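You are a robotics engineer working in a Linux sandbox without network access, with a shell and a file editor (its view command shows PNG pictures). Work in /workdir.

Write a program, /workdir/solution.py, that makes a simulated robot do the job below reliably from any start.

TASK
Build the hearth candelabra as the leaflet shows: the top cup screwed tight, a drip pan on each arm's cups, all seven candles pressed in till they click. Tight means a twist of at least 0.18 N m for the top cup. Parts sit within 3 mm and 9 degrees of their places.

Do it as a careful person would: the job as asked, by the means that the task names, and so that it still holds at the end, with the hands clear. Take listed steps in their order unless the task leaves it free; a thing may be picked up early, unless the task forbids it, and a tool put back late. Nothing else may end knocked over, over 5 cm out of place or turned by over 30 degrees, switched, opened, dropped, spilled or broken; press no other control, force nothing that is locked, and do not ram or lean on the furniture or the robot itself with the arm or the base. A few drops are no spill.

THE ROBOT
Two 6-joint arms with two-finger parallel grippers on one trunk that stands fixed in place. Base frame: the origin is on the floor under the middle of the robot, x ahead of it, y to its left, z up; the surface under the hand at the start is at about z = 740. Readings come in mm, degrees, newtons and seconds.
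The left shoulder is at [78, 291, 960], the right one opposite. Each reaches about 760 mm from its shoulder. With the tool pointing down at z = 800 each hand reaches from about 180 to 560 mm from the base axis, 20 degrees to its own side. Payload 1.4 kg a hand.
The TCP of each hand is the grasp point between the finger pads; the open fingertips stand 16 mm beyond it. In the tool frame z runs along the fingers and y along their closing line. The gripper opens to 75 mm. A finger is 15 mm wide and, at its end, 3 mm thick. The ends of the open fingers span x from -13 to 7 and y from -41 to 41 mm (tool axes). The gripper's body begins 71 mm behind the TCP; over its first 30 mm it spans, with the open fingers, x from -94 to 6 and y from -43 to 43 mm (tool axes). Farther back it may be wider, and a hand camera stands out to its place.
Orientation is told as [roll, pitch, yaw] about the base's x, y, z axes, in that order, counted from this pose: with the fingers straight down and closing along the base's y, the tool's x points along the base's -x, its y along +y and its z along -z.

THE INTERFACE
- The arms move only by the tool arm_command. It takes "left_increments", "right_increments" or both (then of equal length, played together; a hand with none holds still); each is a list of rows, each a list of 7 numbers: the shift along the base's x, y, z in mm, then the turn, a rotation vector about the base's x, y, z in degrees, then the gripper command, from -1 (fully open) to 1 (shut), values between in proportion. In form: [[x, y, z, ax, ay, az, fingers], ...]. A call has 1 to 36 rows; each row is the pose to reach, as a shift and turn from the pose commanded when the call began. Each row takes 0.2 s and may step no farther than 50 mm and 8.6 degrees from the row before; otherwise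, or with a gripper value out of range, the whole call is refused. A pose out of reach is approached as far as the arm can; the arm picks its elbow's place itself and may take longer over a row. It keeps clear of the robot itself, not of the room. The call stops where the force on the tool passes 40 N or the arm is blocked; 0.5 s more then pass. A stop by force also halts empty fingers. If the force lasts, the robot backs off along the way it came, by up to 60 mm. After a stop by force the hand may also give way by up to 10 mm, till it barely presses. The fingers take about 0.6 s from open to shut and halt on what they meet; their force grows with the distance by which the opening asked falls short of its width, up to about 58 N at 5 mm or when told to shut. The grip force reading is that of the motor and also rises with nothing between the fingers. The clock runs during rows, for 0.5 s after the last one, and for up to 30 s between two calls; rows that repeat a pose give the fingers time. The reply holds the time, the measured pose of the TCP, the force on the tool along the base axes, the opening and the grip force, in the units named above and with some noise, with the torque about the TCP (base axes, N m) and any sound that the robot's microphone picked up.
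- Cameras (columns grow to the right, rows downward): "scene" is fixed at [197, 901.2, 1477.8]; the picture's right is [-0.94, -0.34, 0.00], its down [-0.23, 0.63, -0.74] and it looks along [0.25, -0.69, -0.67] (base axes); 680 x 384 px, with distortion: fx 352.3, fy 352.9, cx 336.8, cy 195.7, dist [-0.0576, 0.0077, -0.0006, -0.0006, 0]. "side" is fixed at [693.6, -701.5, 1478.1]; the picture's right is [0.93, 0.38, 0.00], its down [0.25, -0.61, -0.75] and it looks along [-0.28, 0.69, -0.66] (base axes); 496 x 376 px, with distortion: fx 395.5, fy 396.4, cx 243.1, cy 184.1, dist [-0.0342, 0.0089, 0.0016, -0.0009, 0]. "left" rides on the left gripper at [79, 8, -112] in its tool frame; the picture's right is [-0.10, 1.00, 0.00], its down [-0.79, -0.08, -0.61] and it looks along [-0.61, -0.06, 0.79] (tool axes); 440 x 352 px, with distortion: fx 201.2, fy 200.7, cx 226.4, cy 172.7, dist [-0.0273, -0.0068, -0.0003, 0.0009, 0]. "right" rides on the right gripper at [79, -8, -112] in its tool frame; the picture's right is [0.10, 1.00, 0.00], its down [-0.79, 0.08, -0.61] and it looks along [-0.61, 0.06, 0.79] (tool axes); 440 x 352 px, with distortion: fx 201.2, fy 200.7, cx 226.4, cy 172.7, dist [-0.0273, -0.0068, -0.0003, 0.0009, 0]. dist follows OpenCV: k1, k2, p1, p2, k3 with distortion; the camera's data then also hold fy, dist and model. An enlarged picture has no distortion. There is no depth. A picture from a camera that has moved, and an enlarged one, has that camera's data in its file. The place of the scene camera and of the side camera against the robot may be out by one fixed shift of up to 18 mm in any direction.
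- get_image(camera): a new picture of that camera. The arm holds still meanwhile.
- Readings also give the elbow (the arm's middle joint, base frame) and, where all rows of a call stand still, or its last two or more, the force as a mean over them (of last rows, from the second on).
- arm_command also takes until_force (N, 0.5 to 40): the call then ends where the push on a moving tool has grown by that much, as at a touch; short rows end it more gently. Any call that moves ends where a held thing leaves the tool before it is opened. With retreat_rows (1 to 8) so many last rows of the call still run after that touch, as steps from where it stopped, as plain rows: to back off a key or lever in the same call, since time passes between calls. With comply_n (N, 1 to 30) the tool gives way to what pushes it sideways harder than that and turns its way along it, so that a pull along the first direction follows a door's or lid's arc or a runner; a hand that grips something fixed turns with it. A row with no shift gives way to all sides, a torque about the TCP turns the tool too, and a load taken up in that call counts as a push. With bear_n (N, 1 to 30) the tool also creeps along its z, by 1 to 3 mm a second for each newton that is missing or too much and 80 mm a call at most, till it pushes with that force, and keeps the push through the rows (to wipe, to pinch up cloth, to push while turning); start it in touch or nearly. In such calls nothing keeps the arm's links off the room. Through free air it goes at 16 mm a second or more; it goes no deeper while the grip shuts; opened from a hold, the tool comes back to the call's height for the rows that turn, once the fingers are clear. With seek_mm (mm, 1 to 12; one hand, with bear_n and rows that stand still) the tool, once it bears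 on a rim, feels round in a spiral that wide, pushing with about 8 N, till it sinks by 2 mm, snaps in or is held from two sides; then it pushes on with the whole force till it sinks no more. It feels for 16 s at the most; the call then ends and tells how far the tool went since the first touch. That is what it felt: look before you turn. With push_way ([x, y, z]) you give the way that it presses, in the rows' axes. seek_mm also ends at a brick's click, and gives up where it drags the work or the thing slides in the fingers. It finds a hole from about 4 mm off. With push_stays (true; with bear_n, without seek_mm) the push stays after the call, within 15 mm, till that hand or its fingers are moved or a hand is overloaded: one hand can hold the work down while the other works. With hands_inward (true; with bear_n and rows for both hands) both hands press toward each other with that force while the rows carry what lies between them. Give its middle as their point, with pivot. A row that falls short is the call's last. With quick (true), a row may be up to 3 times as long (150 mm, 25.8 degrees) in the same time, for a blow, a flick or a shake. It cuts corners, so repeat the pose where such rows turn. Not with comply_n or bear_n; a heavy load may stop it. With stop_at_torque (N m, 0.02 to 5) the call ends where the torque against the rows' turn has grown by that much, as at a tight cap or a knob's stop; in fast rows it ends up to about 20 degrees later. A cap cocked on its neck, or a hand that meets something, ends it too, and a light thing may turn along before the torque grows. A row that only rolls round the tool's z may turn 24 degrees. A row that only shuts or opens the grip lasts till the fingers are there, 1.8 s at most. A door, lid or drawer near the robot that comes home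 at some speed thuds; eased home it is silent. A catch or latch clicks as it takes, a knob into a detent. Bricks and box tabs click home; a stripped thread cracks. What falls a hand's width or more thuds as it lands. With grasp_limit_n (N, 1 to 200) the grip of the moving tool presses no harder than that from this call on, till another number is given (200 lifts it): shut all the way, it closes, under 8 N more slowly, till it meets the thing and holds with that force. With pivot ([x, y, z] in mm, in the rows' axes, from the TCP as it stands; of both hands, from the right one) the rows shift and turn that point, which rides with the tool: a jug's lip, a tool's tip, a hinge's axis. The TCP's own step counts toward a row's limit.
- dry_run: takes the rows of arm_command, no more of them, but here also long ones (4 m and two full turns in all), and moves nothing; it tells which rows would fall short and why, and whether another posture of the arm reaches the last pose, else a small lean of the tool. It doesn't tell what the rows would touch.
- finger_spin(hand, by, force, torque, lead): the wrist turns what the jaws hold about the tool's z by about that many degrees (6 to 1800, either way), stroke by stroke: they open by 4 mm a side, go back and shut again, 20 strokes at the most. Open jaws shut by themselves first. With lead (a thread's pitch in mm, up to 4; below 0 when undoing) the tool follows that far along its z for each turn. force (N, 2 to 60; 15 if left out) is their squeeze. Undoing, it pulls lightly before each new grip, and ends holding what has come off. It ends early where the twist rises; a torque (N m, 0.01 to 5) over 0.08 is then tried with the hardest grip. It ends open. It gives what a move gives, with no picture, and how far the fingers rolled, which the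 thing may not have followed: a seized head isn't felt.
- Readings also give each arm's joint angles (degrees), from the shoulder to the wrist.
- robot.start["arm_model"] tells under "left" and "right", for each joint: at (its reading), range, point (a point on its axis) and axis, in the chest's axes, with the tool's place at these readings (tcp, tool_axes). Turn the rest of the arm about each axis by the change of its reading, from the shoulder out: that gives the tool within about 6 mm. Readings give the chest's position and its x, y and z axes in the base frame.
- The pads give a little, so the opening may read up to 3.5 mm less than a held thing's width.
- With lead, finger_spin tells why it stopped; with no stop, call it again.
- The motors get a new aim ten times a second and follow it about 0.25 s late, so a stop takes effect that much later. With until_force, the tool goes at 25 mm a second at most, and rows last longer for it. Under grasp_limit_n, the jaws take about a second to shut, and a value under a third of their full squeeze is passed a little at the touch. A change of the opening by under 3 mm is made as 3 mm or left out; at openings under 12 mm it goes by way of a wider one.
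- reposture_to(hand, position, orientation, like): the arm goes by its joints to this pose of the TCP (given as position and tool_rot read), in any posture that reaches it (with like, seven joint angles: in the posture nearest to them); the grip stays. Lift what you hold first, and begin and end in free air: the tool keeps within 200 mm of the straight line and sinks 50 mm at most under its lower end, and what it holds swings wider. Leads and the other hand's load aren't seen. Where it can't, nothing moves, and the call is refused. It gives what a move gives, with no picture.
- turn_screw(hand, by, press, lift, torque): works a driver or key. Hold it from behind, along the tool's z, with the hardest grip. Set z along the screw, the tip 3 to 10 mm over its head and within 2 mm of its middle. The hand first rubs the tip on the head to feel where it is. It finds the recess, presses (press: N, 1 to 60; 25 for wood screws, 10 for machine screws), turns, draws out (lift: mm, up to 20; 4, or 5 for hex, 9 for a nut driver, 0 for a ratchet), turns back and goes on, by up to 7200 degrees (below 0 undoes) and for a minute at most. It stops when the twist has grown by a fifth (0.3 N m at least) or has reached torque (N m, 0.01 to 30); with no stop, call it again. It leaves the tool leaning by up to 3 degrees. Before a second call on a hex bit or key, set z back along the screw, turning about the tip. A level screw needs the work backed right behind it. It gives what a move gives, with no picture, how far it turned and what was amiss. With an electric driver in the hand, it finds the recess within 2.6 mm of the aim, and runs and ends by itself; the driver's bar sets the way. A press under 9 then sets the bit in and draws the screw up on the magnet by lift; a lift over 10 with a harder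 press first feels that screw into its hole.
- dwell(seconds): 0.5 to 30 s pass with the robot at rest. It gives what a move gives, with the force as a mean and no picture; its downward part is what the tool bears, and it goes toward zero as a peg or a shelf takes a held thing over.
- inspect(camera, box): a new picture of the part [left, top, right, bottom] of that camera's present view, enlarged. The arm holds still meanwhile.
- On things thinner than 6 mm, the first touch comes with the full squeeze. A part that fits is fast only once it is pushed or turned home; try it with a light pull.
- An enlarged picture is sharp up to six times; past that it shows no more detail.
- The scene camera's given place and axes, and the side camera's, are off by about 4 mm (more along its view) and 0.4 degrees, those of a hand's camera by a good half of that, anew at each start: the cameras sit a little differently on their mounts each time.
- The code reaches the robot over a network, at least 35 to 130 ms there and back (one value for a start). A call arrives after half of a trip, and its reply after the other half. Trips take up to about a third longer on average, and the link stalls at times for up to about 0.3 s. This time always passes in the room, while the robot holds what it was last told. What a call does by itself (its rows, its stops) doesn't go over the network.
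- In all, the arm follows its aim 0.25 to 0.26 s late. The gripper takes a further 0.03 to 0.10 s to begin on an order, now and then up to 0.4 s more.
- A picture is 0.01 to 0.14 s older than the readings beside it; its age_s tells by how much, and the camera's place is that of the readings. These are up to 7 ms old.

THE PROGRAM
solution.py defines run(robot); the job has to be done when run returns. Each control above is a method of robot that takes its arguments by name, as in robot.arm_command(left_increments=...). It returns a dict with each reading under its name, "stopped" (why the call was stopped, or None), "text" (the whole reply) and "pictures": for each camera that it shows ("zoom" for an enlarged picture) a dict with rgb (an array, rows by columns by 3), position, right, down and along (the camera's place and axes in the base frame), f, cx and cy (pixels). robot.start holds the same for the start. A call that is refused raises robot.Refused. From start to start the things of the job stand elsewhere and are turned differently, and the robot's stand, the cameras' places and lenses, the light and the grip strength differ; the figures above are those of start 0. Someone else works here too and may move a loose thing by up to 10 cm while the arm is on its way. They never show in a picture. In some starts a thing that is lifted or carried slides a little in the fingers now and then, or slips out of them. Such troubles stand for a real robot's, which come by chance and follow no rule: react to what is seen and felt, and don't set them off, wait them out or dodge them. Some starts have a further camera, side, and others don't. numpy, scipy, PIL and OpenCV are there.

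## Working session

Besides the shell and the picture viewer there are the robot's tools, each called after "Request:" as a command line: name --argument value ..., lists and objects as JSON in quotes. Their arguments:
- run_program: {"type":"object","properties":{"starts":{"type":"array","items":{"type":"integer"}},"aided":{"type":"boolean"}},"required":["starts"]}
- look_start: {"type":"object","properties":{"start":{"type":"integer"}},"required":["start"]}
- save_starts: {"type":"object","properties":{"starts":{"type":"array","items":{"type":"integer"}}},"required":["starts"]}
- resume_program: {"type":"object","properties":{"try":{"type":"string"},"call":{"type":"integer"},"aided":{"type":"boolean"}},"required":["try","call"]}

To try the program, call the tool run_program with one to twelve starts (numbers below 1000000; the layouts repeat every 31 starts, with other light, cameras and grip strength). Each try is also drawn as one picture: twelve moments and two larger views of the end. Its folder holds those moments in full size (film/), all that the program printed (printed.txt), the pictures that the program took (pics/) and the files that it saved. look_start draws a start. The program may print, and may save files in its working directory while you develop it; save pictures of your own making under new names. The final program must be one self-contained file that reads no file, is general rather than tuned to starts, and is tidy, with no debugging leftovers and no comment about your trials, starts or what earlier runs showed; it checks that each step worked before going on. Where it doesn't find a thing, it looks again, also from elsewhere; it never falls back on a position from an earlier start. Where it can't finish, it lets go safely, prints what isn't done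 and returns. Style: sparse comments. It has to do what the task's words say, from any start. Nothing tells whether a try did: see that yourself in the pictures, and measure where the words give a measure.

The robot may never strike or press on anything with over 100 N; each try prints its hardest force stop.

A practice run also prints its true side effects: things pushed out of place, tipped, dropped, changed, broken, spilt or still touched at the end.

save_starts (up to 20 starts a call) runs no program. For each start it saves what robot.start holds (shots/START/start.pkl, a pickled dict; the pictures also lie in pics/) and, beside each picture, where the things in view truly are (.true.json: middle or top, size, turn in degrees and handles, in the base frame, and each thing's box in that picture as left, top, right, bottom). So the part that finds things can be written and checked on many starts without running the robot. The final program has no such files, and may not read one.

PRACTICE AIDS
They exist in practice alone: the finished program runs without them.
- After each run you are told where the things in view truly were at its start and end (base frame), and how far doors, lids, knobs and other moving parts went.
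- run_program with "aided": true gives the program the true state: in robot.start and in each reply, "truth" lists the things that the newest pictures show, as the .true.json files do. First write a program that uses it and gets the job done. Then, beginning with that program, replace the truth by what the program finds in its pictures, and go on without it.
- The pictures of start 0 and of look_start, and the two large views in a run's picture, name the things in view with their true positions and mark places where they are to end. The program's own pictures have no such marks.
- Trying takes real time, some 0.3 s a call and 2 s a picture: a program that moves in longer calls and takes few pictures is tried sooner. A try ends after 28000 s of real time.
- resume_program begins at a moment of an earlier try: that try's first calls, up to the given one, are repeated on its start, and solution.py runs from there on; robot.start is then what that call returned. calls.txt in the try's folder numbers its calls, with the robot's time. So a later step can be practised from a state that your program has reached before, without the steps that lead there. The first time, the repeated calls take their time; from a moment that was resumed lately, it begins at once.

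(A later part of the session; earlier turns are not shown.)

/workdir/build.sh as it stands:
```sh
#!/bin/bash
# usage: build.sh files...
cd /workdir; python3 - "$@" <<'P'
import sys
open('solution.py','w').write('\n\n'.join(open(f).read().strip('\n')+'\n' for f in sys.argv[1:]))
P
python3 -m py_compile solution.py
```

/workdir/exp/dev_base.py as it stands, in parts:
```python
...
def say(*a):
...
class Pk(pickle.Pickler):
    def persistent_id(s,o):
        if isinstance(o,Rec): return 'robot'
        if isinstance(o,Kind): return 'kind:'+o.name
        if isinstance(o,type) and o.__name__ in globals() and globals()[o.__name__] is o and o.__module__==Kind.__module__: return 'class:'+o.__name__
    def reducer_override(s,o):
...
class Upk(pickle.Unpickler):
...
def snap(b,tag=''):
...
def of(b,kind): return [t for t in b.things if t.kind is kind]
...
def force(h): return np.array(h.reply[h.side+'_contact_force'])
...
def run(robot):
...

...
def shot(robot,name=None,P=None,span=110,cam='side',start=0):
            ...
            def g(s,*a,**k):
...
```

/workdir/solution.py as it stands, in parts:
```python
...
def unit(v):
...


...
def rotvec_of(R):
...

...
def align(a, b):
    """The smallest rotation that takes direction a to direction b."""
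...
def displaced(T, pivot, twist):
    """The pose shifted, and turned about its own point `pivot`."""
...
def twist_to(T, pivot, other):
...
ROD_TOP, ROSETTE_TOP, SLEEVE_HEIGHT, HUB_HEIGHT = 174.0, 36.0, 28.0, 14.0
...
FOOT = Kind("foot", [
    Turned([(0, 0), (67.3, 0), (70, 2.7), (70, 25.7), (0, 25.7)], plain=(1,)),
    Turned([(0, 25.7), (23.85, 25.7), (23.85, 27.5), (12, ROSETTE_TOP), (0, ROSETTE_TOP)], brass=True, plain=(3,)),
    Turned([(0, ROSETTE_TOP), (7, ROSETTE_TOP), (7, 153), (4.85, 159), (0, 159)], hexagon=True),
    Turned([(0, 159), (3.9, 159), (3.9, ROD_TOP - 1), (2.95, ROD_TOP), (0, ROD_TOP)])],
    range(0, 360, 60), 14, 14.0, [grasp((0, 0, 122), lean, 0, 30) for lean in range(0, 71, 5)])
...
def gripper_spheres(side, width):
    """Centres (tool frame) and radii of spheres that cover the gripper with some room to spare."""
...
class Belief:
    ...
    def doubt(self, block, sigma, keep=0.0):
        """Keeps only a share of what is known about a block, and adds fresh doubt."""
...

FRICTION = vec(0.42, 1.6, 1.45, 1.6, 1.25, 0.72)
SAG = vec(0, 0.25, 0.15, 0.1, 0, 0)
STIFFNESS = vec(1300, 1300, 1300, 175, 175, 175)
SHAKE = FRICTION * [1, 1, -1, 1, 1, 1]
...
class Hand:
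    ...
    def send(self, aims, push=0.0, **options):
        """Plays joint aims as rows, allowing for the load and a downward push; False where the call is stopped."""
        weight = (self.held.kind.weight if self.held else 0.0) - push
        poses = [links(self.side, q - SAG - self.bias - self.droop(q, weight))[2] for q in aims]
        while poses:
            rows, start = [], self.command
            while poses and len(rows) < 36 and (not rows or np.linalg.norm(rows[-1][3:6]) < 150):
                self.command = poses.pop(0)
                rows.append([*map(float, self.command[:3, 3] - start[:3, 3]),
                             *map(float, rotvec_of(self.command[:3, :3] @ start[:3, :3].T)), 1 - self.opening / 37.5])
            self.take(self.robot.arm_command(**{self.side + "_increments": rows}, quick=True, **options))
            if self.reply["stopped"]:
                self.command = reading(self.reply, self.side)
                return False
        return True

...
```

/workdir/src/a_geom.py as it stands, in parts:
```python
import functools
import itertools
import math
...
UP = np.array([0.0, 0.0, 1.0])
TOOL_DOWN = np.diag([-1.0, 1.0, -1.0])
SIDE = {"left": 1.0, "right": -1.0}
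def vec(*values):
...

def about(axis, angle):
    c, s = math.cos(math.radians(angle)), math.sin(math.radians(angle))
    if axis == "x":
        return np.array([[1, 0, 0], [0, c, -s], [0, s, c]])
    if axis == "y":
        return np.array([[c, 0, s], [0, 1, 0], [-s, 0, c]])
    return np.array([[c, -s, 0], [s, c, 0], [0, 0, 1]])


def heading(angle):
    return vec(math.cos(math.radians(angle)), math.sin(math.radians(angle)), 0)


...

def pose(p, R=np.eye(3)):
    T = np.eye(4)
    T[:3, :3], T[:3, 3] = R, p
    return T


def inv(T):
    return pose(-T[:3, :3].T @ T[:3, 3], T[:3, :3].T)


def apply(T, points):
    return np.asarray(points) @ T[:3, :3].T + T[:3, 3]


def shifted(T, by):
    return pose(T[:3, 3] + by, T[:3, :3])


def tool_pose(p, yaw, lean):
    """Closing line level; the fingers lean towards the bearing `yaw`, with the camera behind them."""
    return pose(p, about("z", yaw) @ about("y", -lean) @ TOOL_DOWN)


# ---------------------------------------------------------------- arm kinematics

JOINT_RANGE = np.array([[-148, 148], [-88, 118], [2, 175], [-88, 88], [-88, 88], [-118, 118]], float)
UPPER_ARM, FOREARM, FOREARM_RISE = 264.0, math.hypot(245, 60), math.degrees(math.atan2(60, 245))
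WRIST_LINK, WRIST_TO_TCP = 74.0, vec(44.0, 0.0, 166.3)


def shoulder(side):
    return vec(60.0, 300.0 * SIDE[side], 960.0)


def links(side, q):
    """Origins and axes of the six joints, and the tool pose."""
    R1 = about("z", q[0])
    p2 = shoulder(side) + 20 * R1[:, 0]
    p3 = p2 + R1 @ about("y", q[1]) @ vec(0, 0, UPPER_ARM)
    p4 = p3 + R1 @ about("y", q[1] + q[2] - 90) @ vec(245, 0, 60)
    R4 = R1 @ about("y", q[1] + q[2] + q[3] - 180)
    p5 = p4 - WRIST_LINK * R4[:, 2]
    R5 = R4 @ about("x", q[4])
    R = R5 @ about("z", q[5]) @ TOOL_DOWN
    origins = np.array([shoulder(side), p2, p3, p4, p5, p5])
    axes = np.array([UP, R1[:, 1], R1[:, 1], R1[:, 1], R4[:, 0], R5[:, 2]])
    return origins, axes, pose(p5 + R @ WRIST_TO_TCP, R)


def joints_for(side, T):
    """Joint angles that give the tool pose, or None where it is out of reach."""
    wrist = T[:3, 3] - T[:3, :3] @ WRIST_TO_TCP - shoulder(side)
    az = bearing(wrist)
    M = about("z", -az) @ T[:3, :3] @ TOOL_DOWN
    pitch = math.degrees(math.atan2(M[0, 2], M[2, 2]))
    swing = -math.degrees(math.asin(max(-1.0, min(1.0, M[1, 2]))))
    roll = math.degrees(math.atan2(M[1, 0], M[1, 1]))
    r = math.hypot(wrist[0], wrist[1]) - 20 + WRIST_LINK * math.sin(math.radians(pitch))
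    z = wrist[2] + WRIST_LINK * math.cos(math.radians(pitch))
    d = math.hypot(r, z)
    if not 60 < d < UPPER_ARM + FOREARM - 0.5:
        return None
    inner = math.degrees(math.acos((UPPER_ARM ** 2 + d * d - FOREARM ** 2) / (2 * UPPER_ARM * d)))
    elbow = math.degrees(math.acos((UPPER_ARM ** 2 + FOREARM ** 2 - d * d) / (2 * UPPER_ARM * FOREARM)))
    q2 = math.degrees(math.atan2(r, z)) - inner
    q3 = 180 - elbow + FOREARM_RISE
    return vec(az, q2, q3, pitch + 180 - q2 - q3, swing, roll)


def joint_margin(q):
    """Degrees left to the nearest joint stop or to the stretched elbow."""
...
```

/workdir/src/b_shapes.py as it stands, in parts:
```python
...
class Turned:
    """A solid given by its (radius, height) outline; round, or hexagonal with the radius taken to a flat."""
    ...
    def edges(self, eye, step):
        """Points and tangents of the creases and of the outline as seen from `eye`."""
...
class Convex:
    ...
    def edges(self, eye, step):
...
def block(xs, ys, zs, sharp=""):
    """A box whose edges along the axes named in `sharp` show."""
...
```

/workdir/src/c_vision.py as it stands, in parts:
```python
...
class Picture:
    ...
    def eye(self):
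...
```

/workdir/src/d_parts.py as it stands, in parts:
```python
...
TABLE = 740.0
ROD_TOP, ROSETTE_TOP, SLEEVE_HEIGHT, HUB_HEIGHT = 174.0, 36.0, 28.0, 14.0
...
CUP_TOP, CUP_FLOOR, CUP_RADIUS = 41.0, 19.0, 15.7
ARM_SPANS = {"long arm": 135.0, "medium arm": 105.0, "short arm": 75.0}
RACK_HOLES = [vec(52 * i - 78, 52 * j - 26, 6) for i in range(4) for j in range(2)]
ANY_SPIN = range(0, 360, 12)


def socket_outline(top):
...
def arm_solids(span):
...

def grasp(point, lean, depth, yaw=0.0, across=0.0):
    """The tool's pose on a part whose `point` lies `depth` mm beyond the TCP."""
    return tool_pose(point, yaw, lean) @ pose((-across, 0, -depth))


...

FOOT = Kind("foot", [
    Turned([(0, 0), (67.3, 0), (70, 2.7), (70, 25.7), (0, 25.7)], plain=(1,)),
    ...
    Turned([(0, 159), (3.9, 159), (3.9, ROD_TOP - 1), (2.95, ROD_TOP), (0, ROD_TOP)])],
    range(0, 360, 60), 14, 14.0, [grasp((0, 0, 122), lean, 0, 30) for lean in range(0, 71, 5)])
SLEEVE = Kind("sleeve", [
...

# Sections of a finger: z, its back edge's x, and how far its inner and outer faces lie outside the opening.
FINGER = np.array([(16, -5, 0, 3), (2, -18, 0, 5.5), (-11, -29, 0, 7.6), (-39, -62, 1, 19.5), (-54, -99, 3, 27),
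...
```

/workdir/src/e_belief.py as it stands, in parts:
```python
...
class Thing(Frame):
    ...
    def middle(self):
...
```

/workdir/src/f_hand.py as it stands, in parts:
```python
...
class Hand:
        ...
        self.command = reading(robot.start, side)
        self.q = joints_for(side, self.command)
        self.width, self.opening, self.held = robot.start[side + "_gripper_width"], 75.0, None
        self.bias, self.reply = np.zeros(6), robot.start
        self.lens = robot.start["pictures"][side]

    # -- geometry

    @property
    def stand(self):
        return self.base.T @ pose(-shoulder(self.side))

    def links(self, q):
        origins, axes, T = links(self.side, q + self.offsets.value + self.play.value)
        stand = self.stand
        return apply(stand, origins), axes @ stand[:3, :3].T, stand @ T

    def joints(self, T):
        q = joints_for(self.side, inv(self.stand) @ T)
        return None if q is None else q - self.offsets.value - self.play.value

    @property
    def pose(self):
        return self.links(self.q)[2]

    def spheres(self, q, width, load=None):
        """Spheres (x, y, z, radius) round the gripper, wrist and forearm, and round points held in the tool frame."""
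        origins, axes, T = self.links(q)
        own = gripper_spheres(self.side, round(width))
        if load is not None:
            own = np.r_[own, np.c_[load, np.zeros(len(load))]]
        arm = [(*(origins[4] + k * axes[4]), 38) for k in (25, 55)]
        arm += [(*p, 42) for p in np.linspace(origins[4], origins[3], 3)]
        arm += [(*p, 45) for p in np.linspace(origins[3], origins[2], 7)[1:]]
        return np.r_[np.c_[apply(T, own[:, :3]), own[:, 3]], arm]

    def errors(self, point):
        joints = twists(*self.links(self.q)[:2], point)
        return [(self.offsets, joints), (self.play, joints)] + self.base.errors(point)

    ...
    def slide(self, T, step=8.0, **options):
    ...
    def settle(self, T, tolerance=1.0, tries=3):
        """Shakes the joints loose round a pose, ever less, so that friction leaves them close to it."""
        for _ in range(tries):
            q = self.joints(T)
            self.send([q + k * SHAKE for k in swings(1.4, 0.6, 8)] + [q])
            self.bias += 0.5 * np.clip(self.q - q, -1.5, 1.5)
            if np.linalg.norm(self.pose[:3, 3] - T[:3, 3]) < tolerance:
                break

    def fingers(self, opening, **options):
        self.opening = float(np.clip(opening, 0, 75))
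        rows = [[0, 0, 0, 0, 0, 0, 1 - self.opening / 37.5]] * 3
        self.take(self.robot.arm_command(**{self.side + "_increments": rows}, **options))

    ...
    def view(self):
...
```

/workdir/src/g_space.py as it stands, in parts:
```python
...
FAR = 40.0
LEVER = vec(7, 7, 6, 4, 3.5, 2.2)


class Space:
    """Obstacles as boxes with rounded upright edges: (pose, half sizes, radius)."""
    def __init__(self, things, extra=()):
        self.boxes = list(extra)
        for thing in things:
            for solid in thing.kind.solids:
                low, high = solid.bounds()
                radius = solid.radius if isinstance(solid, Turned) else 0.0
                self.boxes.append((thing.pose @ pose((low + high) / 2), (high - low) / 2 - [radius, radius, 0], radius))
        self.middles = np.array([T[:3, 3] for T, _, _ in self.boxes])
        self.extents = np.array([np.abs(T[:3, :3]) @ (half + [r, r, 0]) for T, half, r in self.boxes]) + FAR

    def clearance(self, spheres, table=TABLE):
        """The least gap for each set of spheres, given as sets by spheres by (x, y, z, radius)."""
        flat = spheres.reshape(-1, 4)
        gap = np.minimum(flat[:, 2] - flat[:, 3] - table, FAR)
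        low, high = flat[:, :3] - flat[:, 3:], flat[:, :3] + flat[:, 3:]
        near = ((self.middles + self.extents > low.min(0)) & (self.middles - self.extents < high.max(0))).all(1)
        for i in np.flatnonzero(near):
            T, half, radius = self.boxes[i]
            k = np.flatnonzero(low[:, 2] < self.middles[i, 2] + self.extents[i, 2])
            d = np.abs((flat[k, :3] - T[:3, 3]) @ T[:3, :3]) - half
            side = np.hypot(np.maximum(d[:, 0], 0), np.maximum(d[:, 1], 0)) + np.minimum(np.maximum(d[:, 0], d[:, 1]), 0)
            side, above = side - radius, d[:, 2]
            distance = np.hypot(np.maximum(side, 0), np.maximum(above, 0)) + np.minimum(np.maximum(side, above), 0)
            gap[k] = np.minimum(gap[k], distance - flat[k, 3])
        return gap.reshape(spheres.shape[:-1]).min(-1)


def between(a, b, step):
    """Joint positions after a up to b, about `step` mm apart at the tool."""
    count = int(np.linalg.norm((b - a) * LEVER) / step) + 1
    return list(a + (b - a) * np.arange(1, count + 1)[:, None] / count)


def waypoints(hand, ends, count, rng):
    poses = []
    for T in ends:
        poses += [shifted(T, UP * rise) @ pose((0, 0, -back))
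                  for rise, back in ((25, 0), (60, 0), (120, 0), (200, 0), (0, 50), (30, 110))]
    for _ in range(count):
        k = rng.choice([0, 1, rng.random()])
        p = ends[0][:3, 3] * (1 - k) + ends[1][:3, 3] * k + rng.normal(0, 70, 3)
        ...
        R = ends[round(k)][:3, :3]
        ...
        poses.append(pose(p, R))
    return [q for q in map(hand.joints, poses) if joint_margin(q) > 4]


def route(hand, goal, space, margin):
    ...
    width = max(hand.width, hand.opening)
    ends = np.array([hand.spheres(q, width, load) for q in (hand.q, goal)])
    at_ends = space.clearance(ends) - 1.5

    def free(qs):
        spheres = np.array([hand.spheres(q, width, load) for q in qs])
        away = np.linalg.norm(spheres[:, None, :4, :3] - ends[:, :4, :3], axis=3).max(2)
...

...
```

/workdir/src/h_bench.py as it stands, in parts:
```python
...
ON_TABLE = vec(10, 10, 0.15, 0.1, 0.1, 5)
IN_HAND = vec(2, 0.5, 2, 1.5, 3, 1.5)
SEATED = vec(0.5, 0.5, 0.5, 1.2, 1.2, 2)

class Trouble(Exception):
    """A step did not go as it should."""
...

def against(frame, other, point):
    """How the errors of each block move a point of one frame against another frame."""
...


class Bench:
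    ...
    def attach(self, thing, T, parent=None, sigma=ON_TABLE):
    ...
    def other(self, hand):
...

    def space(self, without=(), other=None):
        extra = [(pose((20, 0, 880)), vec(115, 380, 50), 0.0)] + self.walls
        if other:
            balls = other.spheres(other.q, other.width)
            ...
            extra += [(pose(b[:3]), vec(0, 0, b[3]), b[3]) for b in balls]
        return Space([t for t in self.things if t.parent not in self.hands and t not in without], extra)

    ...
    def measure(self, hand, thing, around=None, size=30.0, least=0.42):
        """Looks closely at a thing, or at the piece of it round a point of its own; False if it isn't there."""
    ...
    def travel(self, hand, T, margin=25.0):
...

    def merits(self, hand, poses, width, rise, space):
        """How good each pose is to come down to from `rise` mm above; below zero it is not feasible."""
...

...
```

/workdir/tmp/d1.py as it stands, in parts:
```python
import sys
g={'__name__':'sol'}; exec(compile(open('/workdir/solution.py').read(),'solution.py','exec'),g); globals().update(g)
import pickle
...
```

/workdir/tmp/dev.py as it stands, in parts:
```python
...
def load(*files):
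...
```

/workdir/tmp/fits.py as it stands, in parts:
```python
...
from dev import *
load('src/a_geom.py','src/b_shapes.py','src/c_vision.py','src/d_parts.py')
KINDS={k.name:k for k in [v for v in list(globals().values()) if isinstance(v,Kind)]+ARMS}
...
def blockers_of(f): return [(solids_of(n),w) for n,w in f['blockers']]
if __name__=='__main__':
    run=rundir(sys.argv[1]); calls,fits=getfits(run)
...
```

View /workdir/tmp/a.png

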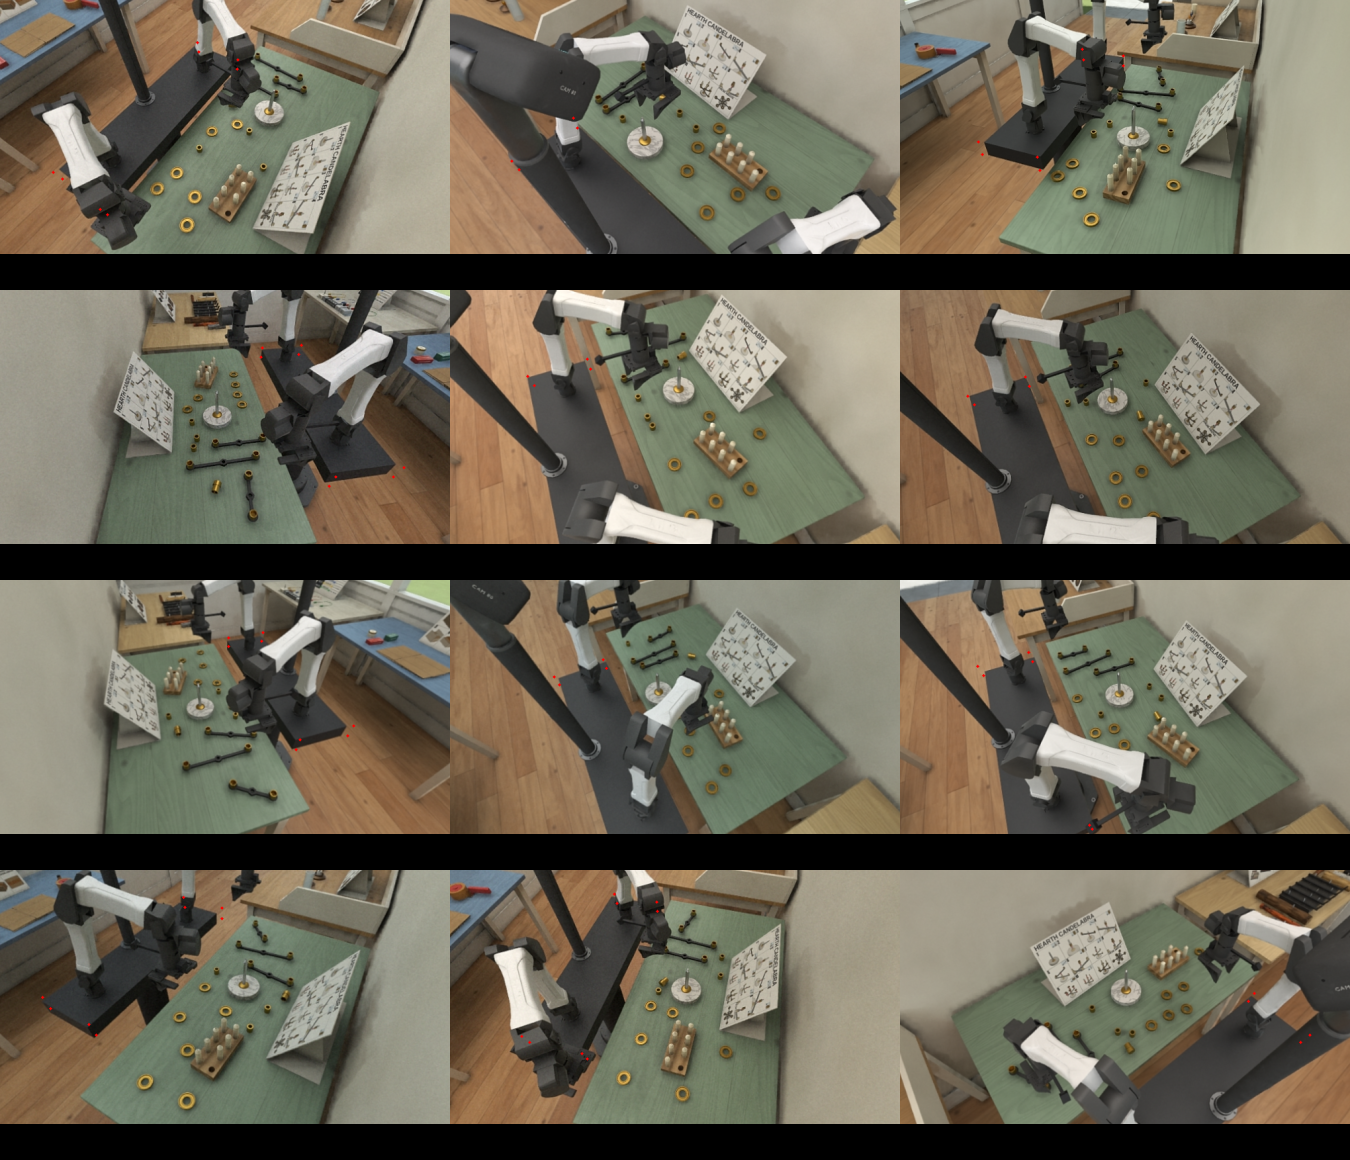

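```bash
cd /workdir && cp -r src /tmp/src_ctx2
python3 - <<'E'
p='src/a_geom.py'; s=open(p).read()
def swap(a,b,new):
    global s
    i=s.index(a); j=s.index(b,i) if b else len(s); s=s[:i]+new+s[j:]
s=s.replace("import functools\n","import collections\nimport functools\n")
swap("def about(","def heading(",'''def about(axis, angle):
    """Rotation matrices about one axis, for an angle or an array of them."""
    k = "xyz".index(axis)
    i, j = (k + 1) % 3, (k + 2) % 3
    R = np.zeros(np.shape(angle) + (3, 3))
    R[..., i, i] = R[..., j, j] = np.cos(np.radians(angle))
    R[..., j, i] = np.sin(np.radians(angle))
    R[..., i, j], R[..., k, k] = -R[..., j, i], 1
    return R


''')
swap("def pose(","def tool_pose(",'''def pose(p, R=np.eye(3)):
    T = np.zeros(np.broadcast_shapes(np.shape(p)[:-1], R.shape[:-2]) + (4, 4))
    T[..., :3, :3], T[..., :3, 3], T[..., 3, 3] = R, p, 1
    return T


def inv(T):
    return pose(-T[:3, :3].T @ T[:3, 3], T[:3, :3].T)


def apply(T, points):
    if T.ndim == 2:
        return np.asarray(points) @ T[:3, :3].T + T[:3, 3]
    return points @ T[..., :3, :3].swapaxes(-1, -2) + T[..., None, :3, 3]


def shifted(T, by):
    return pose(T[..., :3, 3] + by, T[..., :3, :3])


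def raised(T, by):
    return shifted(T, np.asarray(by)[..., None] * UP)


def spun(angle):
    return pose((0, 0, 0), about("z", angle))


def apart(a, b):
    return np.linalg.norm(a[:3, 3] - b[:3, 3])


''')
swap("def links(",None,'''def links(side, q):
    """Origins and axes of the six joints, and the tool pose."""
    q1, q2, q3, q4, q5, q6 = np.moveaxis(q, -1, 0)
    R1 = about("z", q1)
    p2 = shoulder(side) + 20 * R1[..., 0]
    p3 = p2 + R1 @ about("y", q2) @ vec(0, 0, UPPER_ARM)
    p4 = p3 + R1 @ about("y", q2 + q3 - 90) @ vec(245, 0, 60)
    R4 = R1 @ about("y", q2 + q3 + q4 - 180)
    p5 = p4 - WRIST_LINK * R4[..., 2]
    R5 = R4 @ about("x", q5)
    R = R5 @ about("z", q6) @ TOOL_DOWN
    origins = np.stack([p2 - 20 * R1[..., 0], p2, p3, p4, p5, p5], -2)
    axes = np.stack([R1[..., 2], R1[..., 1], R1[..., 1], R1[..., 1], R4[..., 0], R5[..., 2]], -2)
    return origins, axes, pose(p5 + R @ WRIST_TO_TCP, R)


def joints_for(side, T):
    """Joint angles that give the tool pose; not numbers where it is out of reach."""
    x, y, z = np.moveaxis(T[..., :3, 3] - T[..., :3, :3] @ WRIST_TO_TCP - shoulder(side), -1, 0)
    az = np.arctan2(y, x)
    M = about("z", -np.degrees(az)) @ T[..., :3, :3] @ TOOL_DOWN
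    pitch = np.arctan2(M[..., 0, 2], M[..., 2, 2])
    swing = -np.arcsin(np.clip(M[..., 1, 2], -1, 1))
    roll = np.arctan2(M[..., 1, 0], M[..., 1, 1])
    r, z = np.hypot(x, y) - 20 + WRIST_LINK * np.sin(pitch), z + WRIST_LINK * np.cos(pitch)
    d = np.hypot(r, z)
    d = np.where((d > 60) & (d < UPPER_ARM + FOREARM - 0.5), d, np.nan)
    q2 = np.arctan2(r, z) - np.arccos((UPPER_ARM ** 2 + d * d - FOREARM ** 2) / (2 * UPPER_ARM * d))
    q3 = np.arccos((d * d - UPPER_ARM ** 2 - FOREARM ** 2) / (2 * UPPER_ARM * FOREARM)) + math.radians(FOREARM_RISE)
    return np.degrees(np.stack([az, q2, q3, pitch + np.pi - q2 - q3, swing, roll], -1))


def joint_margin(q):
    """Degrees left to the nearest joint stop or to the stretched elbow."""
    return np.nan_to_num(np.minimum(q - JOINT_RANGE[:, 0], JOINT_RANGE[:, 1] - q).min(-1), nan=-90.0)
''')
s=s.replace("[-88, 118], [2, 175]","[-88, 118], [26, 175]")
open(p,'w').write(s)

p='src/f_hand.py'; s=open(p).read()
swap("    def joints(self","    @property\n    def pose",'''    def joints(self, T):
        return joints_for(self.side, inv(self.stand) @ T) - self.offsets.value - self.play.value

''')
swap("        arm = [(*(origins","    def errors",'''        arm = np.r_[[(0, 0, 0, 0, 1, 0)] * 2, [(0, 0, 0, 1 - k, k, 0) for k in (0, 0.5, 1)],
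                    [(0, 0, 1 - k, k, 0, 0) for k in np.arange(6) / 6]] @ origins
        arm[..., :2, :] += axes[..., 4:5, :] * [[25], [55]]
        centres = np.concatenate([apply(T, own[:, :3]), arm], -2)
        radii = np.r_[own[:, 3], [38] * 2, [42] * 3, [45] * 6]
        return np.concatenate([centres, np.broadcast_to(radii[:, None], centres.shape[:-1] + (1,))], -1)

''')
s=s.replace("    def fingers(self",'''    def reach(self, T, tolerance, step=8.0):
        self.slide(T, step)
        if apart(self.pose, T) > tolerance:
            self.settle(T, tolerance, 2)

    def fingers(self''').replace("if np.linalg.norm(self.pose[:3, 3] - T[:3, 3]) < tolerance:","if apart(self.pose, T) < tolerance:")
open(p,'w').write(s)

p='src/g_space.py'; s=open(p).read()
s=s.replace('''LEVER = vec(7, 7, 6, 4, 3.5, 2.2)
''','''LEVER = vec(7, 7, 6, 4, 3.5, 2.2)
STAND = [(pose((42, 0, 822)), vec(133, 455, 38), 0.0), (pose((0, 0, 1200)), vec(0, 0, 350), 55.0)]
STAND += [(pose(shoulder(side) - 30 * UP), vec(0, 0, 80), 62.0) for side in SIDE]
''')
swap("    def clearance(","def between(",'''    def clearance(self, spheres):
        """The least gap for each set of spheres (x, y, z, radius); fingertips may come nearer to the table."""
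        flat = spheres.reshape(-1, 4)
        x, y, z, r = flat.T.copy()
        gap = np.minimum((z - r - TABLE) * np.where(r < 0.5, 4, 1), FAR)
        low, high = vec(*((c - r).min() for c in (x, y, z))), vec(*((c + r).max() for c in (x, y, z)))
        for i in np.flatnonzero(((self.middles + self.extents > low) & (self.middles - self.extents < high)).all(1)):
            (T, half, radius), middle, extent = self.boxes[i], self.middles[i], self.extents[i]
            k = np.flatnonzero(np.abs(x - middle[0]) - r < extent[0])
            k = k[(np.abs(y[k] - middle[1]) - r[k] < extent[1]) & (np.abs(z[k] - middle[2]) - r[k] < extent[2])]
            dx, dy, above = (np.abs((flat[k, :3] - middle) @ T[:3, :3]) - half).T
            side = np.hypot(np.maximum(dx, 0), np.maximum(dy, 0)) + np.minimum(np.maximum(dx, dy), 0) - radius
            distance = np.hypot(np.maximum(side, 0), np.maximum(above, 0)) + np.minimum(np.maximum(side, above), 0)
            gap[k] = np.minimum(gap[k], distance - r[k])
        return gap.reshape(spheres.shape[:-1]).min(-1)


''')
s=s.replace("self.boxes = list(extra)","self.boxes = STAND + list(extra)")
s=s.replace("ends = np.array([hand.spheres(q, width, load) for q in (hand.q, goal)])","ends = hand.spheres(np.array([hand.q, goal]), width, load)")
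s=s.replace("spheres = np.array([hand.spheres(q, width, load) for q in qs])","spheres = hand.spheres(np.array(qs), width, load)")
s=s.replace("for q in map(hand.joints, poses)","for q in hand.joints(np.array(poses))")
open(p,'w').write(s)

p='src/d_parts.py'; s=open(p).read()
swap("def grasp(","FOOT = Kind",'''Grasp = collections.namedtuple("Grasp", "pose width cost")


def grasp(point, width, lean, depth, yaw=0.0, across=0.0, cost=0.0):
    """A hold on a part whose `point` lies `depth` mm beyond the TCP; a steep tool has the best view."""
    return Grasp(tool_pose(point, yaw, lean) @ pose((-across, 0, -depth)), width, cost + min(abs(lean) / 30, 2) ** 2)


def end_grasps(length):
    return [Grasp(pose((0, 0, length / 2), about("x", s)) @ pose((0, 0, -6)), length, 4.0) for s in (-90, 90)]


class Kind:
    """A sort of part: its shape, the spins about its z that leave it alike, and the ways to hold it."""

    def __init__(self, name, solids, spins=ANY_SPIN, weight=0.0, grasps=()):
        self.name, self.solids, self.spins, self.round = name, solids, spun(spins), spins is ANY_SPIN
        self.weight, self.grasps = weight, sorted(grasps, key=lambda g: g.cost)
        self.skin = np.concatenate([e[:, :3] for s in solids for e in s.edges(vec(1e4, 0, 0), 9.0)])
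        self.middle = vec(0, 0, self.skin[:, 2].max() / 2)
        self.radius = np.hypot(self.skin[:, 0], self.skin[:, 1]).max()


''')
swap("    range(0, 360, 60), 14, 14.0","# Sections of a finger",'''    range(0, 360, 60), 14.0, [grasp((0, 0, 122), 14, lean, 0, 30) for lean in range(0, 71, 5)])
SLEEVE = Kind("sleeve", [
    Turned([(8.5, 0), (12, 0), (12.5, 0.5), (12.5, 27.5), (12, SLEEVE_HEIGHT), (8.5, SLEEVE_HEIGHT)], brass=True)],
    weight=0.6, grasps=[grasp((0, 0, 16), 25, lean, 6) for lean in LEANS] + end_grasps(SLEEVE_HEIGHT))
CUP = Kind("top cup", [
    Turned([(4.2, 0), (15.2, 0), (15.7, 0.5), (15.7, 16.5), (15.2, 17), (13, 17)] + socket_outline(CUP_TOP)
           + [(0, 17), (4.2, 17)], brass=True)],
    weight=1.3, grasps=[grasp((0, 0, 12), 31, lean, 8) for lean in LEANS] + end_grasps(CUP_TOP))
PAN = Kind("drip pan", [
    Turned([(13.7, 0), (25.2, 0), (26, 0.8), (26, 10), (24.45, 10), (22.5, 7.5), (17, 7.5), (15.5, 9), (13.7, 9)],
           brass=True)],
    weight=0.9, grasps=[grasp((0, 0, 5), 52, lean, 13, across=np.clip(lean / 10, -4, 4)) for lean in range(-30, 51, 5)])
CANDLE = Kind("candle", [Turned([(0, 0), (9, 0), (10, 1), (10, 83), (2, 89), (0, 89)])],
              weight=0.3, grasps=[grasp((0, 0, 66), 20, lean, 2) for lean in LEANS])
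ARMS = [Kind(name, arm_solids(span), (0, 180), 1.3 + span / 50,
             [grasp((x, 0, 9), 12, lean, 10, cost=abs(x - 30) / 40) for x in (-30, 27, 36) for lean in range(-30, 46, 5)])
        for name, span in ARM_SPANS.items()]
RACK = Kind("rack", [block((-100, 100), (-48, 48), (0, 28), "xyz")], (0, 180))

''')
s=s.replace("ANY_SPIN = range(0, 360, 12)","ANY_SPIN = range(0, 360, 12)\nLEANS = [*range(-60, 61, 5), 75, 90, 105, 120]")
open(p,'w').write(s)
E
python3 - <<'E'
import pickle
calls,_=pickle.load(open('/workdir/runs/015_start0/log.pkl','rb'))
c=[c for c in calls if c[1]=='arm_command'][-1]
print([k for k in c[3]]); print(c[3]['text'][:900])
t=c[3]['truth']; print(type(t), t.keys() if isinstance(t,dict) else ''); print((t['things'] if isinstance(t,dict) else t)[0])
E
```

```text
['stopped', 'text', 't', 'left_position', 'left_tool_rot', 'left_contact_force', 'left_wrist_torque', 'left_gripper_width', 'left_finger_force', 'left_joint angles', 'left_elbow', 'right_position', 'right_tool_rot', 'right_contact_force', 'right_wrist_torque', 'right_gripper_width', 'right_finger_force', 'right_joint angles', 'right_elbow', "left joints allow a turn about the tool's z of", 'chest position', 'chest axes', 'truth', 'pictures']
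t: 746.6
left_position: [354.4, 47.6, 956.1]
left_tool_rot: [1.5, -5.6, -34.7]
left_contact_force: [0.5, -0.3, 0.0]
left_wrist_torque: [-0.04, -0.03, -0.04]
left_gripper_width: 41.0
left_finger_force: 0.0
left_joint angles: [40.8, 31.3, 0.0, 69.3, 74.0, 92.0, 6.1]
left_elbow: [179.0, 197.0, 1185.9]
right_position: [242.8, -527.8, 993.9]
right_tool_rot: [-0.5, -17.7, -38.9]
right_contact_force: [0.0, 0.6, 0.1]
right_wrist_torque: [-0.02, 0.0, -0.01]
right_gripper_width: 67.8
right_finger_force: 0.0
right_joint angles: [-51.4, -2.4, 0.0, 103.2, 61.7, 86.7, -11.9]
right_elbow: [65.8, -307.1, 1223.9]
left joints allow a turn about the tool's z of: [130.0, -110.0]
chest position: [0.0, -0.1, 960.1]
chest axes: [[1.0, 0.0, 0.0], [0.0, 1.0, 0.0], [0.0, 0.0, 1.0]]
<class 'list'> 
{'name': 'candelabra foot', 'centre': [354.0, 42.0, 827.0], 'size': [140.0, 140.0, 174.0], 'yaw': 60.0, 'tilt': 0, 'foot_top_z': [740.0, 914.0]}
```

```bash
cd /workdir && python3 - <<'E'
p='src/h_bench.py'; s=open(p).read()
s=s[:s.index("    def merits(self")]
s=s.replace('''def spun(angle):
    return pose((0, 0, 0), about("z", angle))


''','''Plan = collections.namedtuple("Plan", "merit hand grasp spin take")


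class Target:
    """Poses, on a holder or on the table, where a thing may be let go; it comes down to them from the height `hover`."""

    def __init__(self, holder, places, hover, costs=0.0, grasps=None):
        self.holder, self.hover, self.grasps = holder, hover, grasps
        self.costs = np.broadcast_to(costs, places.shape[:-2]).ravel()
        self.places = places.reshape(-1, 4, 4)

    @property
    def frame(self):
        return self.holder.pose if self.holder else np.eye(4)


''')
s=s.replace("        extra = [(pose((20, 0, 880)), vec(115, 380, 50), 0.0)] + self.walls\n","        extra = list(self.walls)\n")
s+='''    def merits(self, hand, poses, rises, width, space):
        """How good each tool pose is to come down to from so far above; zero at best."""
        q = hand.joints(raised(poses[:, None], np.reshape(rises, (-1, 1)) * [0, 0.5, 1]))
        margin, merits = joint_margin(q).min(1), np.full(len(poses), -np.inf)
        k = np.flatnonzero(margin > 3)
        if len(k):
            gap = space.clearance(hand.spheres(q[k], width + FINGER_ROOM)).min(1)
            merit = np.minimum(margin[k] / 12, 1) + 2 * np.sqrt(np.clip(gap / 10, 0, 1)) - 3
            merits[k] = np.where(gap > 2.5, merit - np.abs(q[k, 0, 4:]) @ [0.003, 0.001], -np.inf)
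        return merits

    def takes(self, hand, thing, grasp, space):
        """The tool's poses for a grasp at each spin of the part, kept clear of the table, and their merits."""
        poses = thing.pose @ thing.kind.spins @ grasp.pose
        tips = apply(poses, gripper_spheres(hand.side, round(grasp.width + FINGER_ROOM))[:12, :3])[..., 2].min(1)
        lacks = np.maximum(TABLE + 2.5 - tips, 0)
        merits = self.merits(hand, raised(poses, lacks), hover_over(thing, poses), grasp.width, space)
        return raised(poses, lacks), np.where(lacks < 5, merits, -np.inf)

    def puts(self, hand, target, grip, width, space):
        rises = target.hover - target.places[:, 2, 3]
        return self.merits(hand, target.frame @ target.places @ grip, rises, width, space) - target.costs

    def plan(self, thing, target, hands=None, ghosts=(), slack=0.3):
        """The best way to take a thing so that it can be let down at the target, or None."""
        best = Plan(-np.inf, None, None, None, None)
        here, there = self.space(ghosts=ghosts), self.space([thing], ghosts=ghosts)
        for grasp, hand in itertools.product(target.grasps or thing.kind.grasps, hands or self.hands):
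            if best.merit > -grasp.cost - target.costs.min() - slack:
                break
            poses, merits = self.takes(hand, thing, grasp, here)
            k = merits.argmax()
            if merits[k] - grasp.cost > best.merit:
                merit = merits[k] - grasp.cost + self.puts(hand, target, grasp.pose, grasp.width, there).max()
                if merit > best.merit:
                    best = Plan(merit, hand, grasp, thing.kind.spins[k], poses[k])
        return best if best.hand else None

    def park(self, hand):
        T = tool_pose((250, 520 * SIDE[hand.side], TABLE + 250), 35 * SIDE[hand.side], 15)
        if apart(hand.pose, T) > 30:
            self.travel(hand, T)

    def pick(self, thing, plan):
        hand, width, name = plan.hand, plan.grasp.width, thing.kind.name
        self.park(self.other(hand))
        thing.T = thing.T @ plan.spin
        grip, rise = inv(thing.pose) @ plan.take, hover_over(thing, plan.take)
        hand.opening = width + FINGER_ROOM
        self.travel(hand, raised(plan.take, rise))
        if thing.parent is None:
            self.belief.doubt(thing, ON_TABLE * [0.2, 0.2, 1, 1, 1, 0.3], 1.0)
        if not self.measure(hand, thing):
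            raise Trouble(f"the {name} isn't where it was")
        T = thing.pose @ grip
        hand.reach(raised(T, rise - 8), 3)
        hand.reach(T, 2, 4)
        hand.fingers(0)
        if not width - 5 < hand.width < width + 3:
            raise Trouble(f"the {name} isn't in the fingers")
        self.attach(thing, thing.pose, hand, IN_HAND)
        thing.T[1, 3] -= apply(thing.T, thing.kind.middle)[1]
        hand.held, hand.held_width = thing, width
        hand.slide(raised(hand.pose, 40), 5)

    def carry(self, hand, target):
        """Takes the held thing to hover over the place that suits the hand best, and gives that place."""
        thing = hand.held
        merits = self.puts(hand, target, inv(thing.T), hand.held_width, self.space())
        if merits.max() == -np.inf:
            raise Trouble(f"the {thing.kind.name} can't be put down as it is held")
        place = target.places[merits.argmax()]
        self.travel(hand, target.frame @ at_height(place, target.hover) @ inv(thing.T))
        return place

    def let_go(self, hand, T, parent=None, sigma=ON_TABLE):
        thing, hand.held = hand.held, None
        self.attach(thing, T, parent, sigma)
        hand.send([hand.q] * 3)
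        hand.fingers(hand.held_width + FINGER_ROOM)

    def move(self, thing, plan, target):
        """Puts a thing down elsewhere on the table."""
        self.pick(thing, plan)
        hand = plan.hand
        self.measure(hand, thing)
        place = self.carry(hand, target)
        hand.reach(raised(place, 12) @ inv(thing.T), 2.5)
        hand.reach(raised(place, -1.5) @ inv(thing.T), 3, 3)
        self.let_go(hand, resting(thing.kind, thing.pose))
        hand.slide(raised(hand.pose, hover_over(thing, hand.pose)))
        return self.measure(hand, thing)

    def aim(self, hand, holder, hover, around, tolerance=0.8):
        """Brings the held thing to a pose on the holder, by looking at both."""
        thing = hand.held
        for attempt in range(6):
            hand.settle(holder.pose @ hover @ inv(thing.T), 0.8, 2)
            seen = self.measure(hand, holder, *around)
            error = twist_to(holder.pose @ hover, np.zeros(3), thing.pose)
            say("  aim", error)
            if seen and np.linalg.norm(error[:2]) < tolerance and np.linalg.norm(error[3:]) < 1.5:
                return

    def lower(self, hand, holder, place, step):
        """Slides the held thing down to a pose on the holder; gives how far it stays above."""
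        hand.slide(holder.pose @ place @ inv(hand.held.T), step)
        return (hand.held.pose - holder.pose @ place)[2, 3]
'''
s=s.replace('''    def space(self, without=(), other=None):''','''    def space(self, without=(), other=None, ghosts=()):''').replace("and t not in without], extra)","and t not in without] + list(ghosts), extra)")
s=s.replace('''def against(''','''def at_height(T, z):
    return raised(T, z - T[2, 3])


def hover_over(thing, T):
    """How far above a grasp the fingertips are clear of the thing."""
    return np.maximum(apply(thing.pose, thing.kind.skin)[:, 2].max() - T[..., 2, 3] + 24, 40)


def resting(kind, T):
    """The pose in which a part comes to rest on the table when it is let go at T."""
    axis = T[:3, 2]
    level = UP * np.sign(axis[2]) if abs(axis[2]) > 0.7 else unit(axis * [1, 1, 0])
    T = displaced(T, kind.middle, np.r_[0, 0, 0, rotvec_of(align(axis, level))])
    return raised(T, TABLE - apply(T, kind.skin)[:, 2].min())


def against(''')
s=s.replace("SEATED = vec","FINGER_ROOM = 16.0\nSEATED = vec")
open(p,'w').write(s)
E
cat > exp/e11.py <<'E'
def thread(b,thing,foot,seat):
    gaps=np.array([g for g in (0,15,30,45) if g==0 or seat[2,3]+g<140])
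    target=Target(foot,raised(seat,gaps)[:,None]@thing.kind.spins,ROD_TOP+14,gaps[:,None]/15)
    plan=b.plan(thing,target); say('plan',plan.merit,plan.hand.side,plan.grasp.cost); hand=plan.hand
    b.pick(thing,plan); place=b.carry(hand,target)
    b.measure(hand,thing); b.measure(hand,foot)
    b.aim(hand,foot,at_height(place,ROD_TOP+6),())
    for z in (164,max(143,place[2,3]-3),place[2,3]-2): say('short',b.lower(hand,foot,at_height(place,z),2 if z>140 else 4))
    b.let_go(hand,foot.pose@at_height(place,seat[2,3]),foot,SEATED)
    hand.slide(raised(hand.pose,ROD_TOP+14-place[2,3])); b.measure(hand,thing); say('seated',thing.T[:3,3])
def main(robot):
    b=unsnap('/workdir/runs/015_start0/snap_283.pkl'); L,R=b.hands
    foot=of(b,FOOT)[0]; arm=of(b,ARMS[2])[0]
    thread(b,arm,foot,pose((0,0,148),about('z',180))); shot(robot,'short iron arm',foot.middle); snap(b)
    cup=of(b,CUP)[0]
    tilts=np.array([-16,-8,0,8,16])
    places=pose((380,330,TABLE+15.2*np.sin(np.radians(16))),np.eye(3))
    places=pose(np.c_[0*tilts+400,0*tilts+330,TABLE+15.2*np.abs(np.sin(np.radians(tilts)))])[:,None]@CUP.spins@pose((0,0,0),about('y',tilts))[:,None]
    target=Target(None,places,TABLE+30,np.abs(tilts)[:,None]/10)
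    t0=time.time(); plan=b.plan(cup,target); say('plan',plan.merit,plan.hand.side,plan.grasp.cost,time.time()-t0)
    say(b.move(cup,plan,target),cup.pose[:3,3]); shot(robot,'top cup',cup.middle); snap(b)
    target=Target(foot,pose((0,0,162))@CUP.spins,ROD_TOP+14,0,CUP.grasps[:1])
    plan=b.plan(cup,target); hand=plan.hand; say('plan',plan.merit,plan.hand.side)
    b.pick(cup,plan); place=b.carry(hand,target)
    b.measure(hand,cup); b.measure(hand,foot); say('held',cup.T[:3,3],rotvec_of(cup.T[:3,:3]@TOOL_DOWN))
    b.aim(hand,foot,at_height(place,ROD_TOP+5),(),0.6); snap(b)
    for z in (172,168,164): say('short',b.lower(hand,foot,at_height(place,z),1.5),force(hand))
    shot(robot,'top cup',foot.middle+[0,0,80],50); snap(b)
E
sed -i 's/^traced(Hand,.slide.,.settle.,.fingers.)/traced(Hand,"slide","settle","fingers")/' exp/dev_base.py
cat > tmp/fake.py <<'E'
"""A crude offline robot: kinematics only, with perfect sight, to catch plain errors before a real run."""
import pickle,sys,numpy as np,os,traceback
from scipy.spatial.transform import Rotation
os.makedirs('/tmp/fake',exist_ok=True); os.chdir('/tmp/fake')
g={'__name__':'sol'}; exec(compile(open('/workdir/solution.py').read(),'solution.py','exec'),g)
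g['Bench'].measure=lambda *a,**k:True
g['Bench'].calibrate=lambda *a,**k:True
g['FRICTION']*=0; g['SAG']*=0; g['STIFFNESS']*=1e6
_pick=g['Bench'].pick
def pick(s,thing,plan): R.w=plan.grasp.width; return _pick(s,thing,plan)
g['Bench'].pick=pick
_un=g['unsnap']
def unsnap(p):
    b=_un(p)
    for h in b.hands: R.me.T[h.side]=h.command.copy(); h.bias*=0
    return b
g['unsnap']=unsnap
class R:
    w=0
    class Refused(Exception): pass
    def __init__(s,n):
        R.me=s; s.start=pickle.load(open(f'/workdir/shots/{n}/start.pkl','rb')); s.start['truth']=[]; s.state={k:v for k,v in s.start.items() if k!='pictures'}; s.T={h:g['reading'](s.start,h) for h in g['SIDE']}
    def reply(s):
        for h,T in s.T.items():
            s.state[h+'_position']=list(T[:3,3]); s.state[h+'_tool_rot']=list(Rotation.from_matrix(T[:3,:3]@g['TOOL_DOWN']).as_euler('xyz',degrees=True))
        return dict(s.state,stopped=None,text='')
    def arm_command(s,**k):
        for h in s.T:
            if h+'_increments' in k:
                r=k[h+'_increments'][-1]; s.T[h]=g['pose'](s.T[h][:3,3]+r[:3],g['turn'](r[3:6])@s.T[h][:3,:3]); s.state[h+'_gripper_width']=(1-r[6])*37.5 or R.w-1
        return s.reply()
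    def reposture_to(s,**k): return s.reply()
    dwell=finger_spin=reposture_to
    def get_image(s,camera): return {'pictures':{camera:s.start['pictures'][camera]}}
    def inspect(s,camera,box): return {'pictures':{'zoom':s.start['pictures'][camera]}}
if __name__=='__main__': g['run'](R(int(sys.argv[1]) if len(sys.argv)>1 else 0))
E
./build.sh src/[a-h]*.py exp/dev_base.py exp/e11.py && timeout 500 python3 tmp/fake.py | tail -12; grep -v "slide\|settle\|fingers" /tmp/fake/notes.txt | cut -c1-130
```

```text
[297 0s] Traceback (most recent call last):
  File "solution.py", line 1231, in run
    try: main(REC)
         ~~~~^^^^^
  File "solution.py", line 1275, in main
    t0=time.time(); plan=b.plan(cup,target); say('plan',plan.merit,plan.hand.side,plan.grasp.cost,time.time()-t0)
                                                        ^^^^^^^^^^
AttributeError: 'NoneType' object has no attribute 'merit'

calls 297 real 0 cpu 0
[283 0s] plan -0.57 left 0.19
[284 0s]     travel l [367. 588. 804.] err [-0.  -0.1 -0.3 -0.   0.  -0. ] F [0. 0. 0.]
[289 0s]     travel l [346.  20. 947.] err [-0. -0. -0. -0.  0. -0.] F [0. 0. 0.]
[290 0s]   aim [-0. -0. -0. -0.  0. -0.]
[291 0s] short -0.00
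[292 0s] short -0.00
[293 0s] short -0.00
[296 0s] seated [  0.   0. 148.]
[297 0s] TRUTH short iron arm []
[297 0s] SNAP 297 
[297 0s] Traceback (most recent call last):
  File "solution.py", line 1231, in run
    try: main(REC)
         ~~~~^^^^^
  File "solution.py", line 1275, in main
    t0=time.time(); plan=b.plan(cup,target); say('plan',plan.merit,plan.hand.side,plan.grasp.cost,time.time()-t0)
                                                        ^^^^^^^^^^
AttributeError: 'NoneType' object has no attribute 'merit'
```

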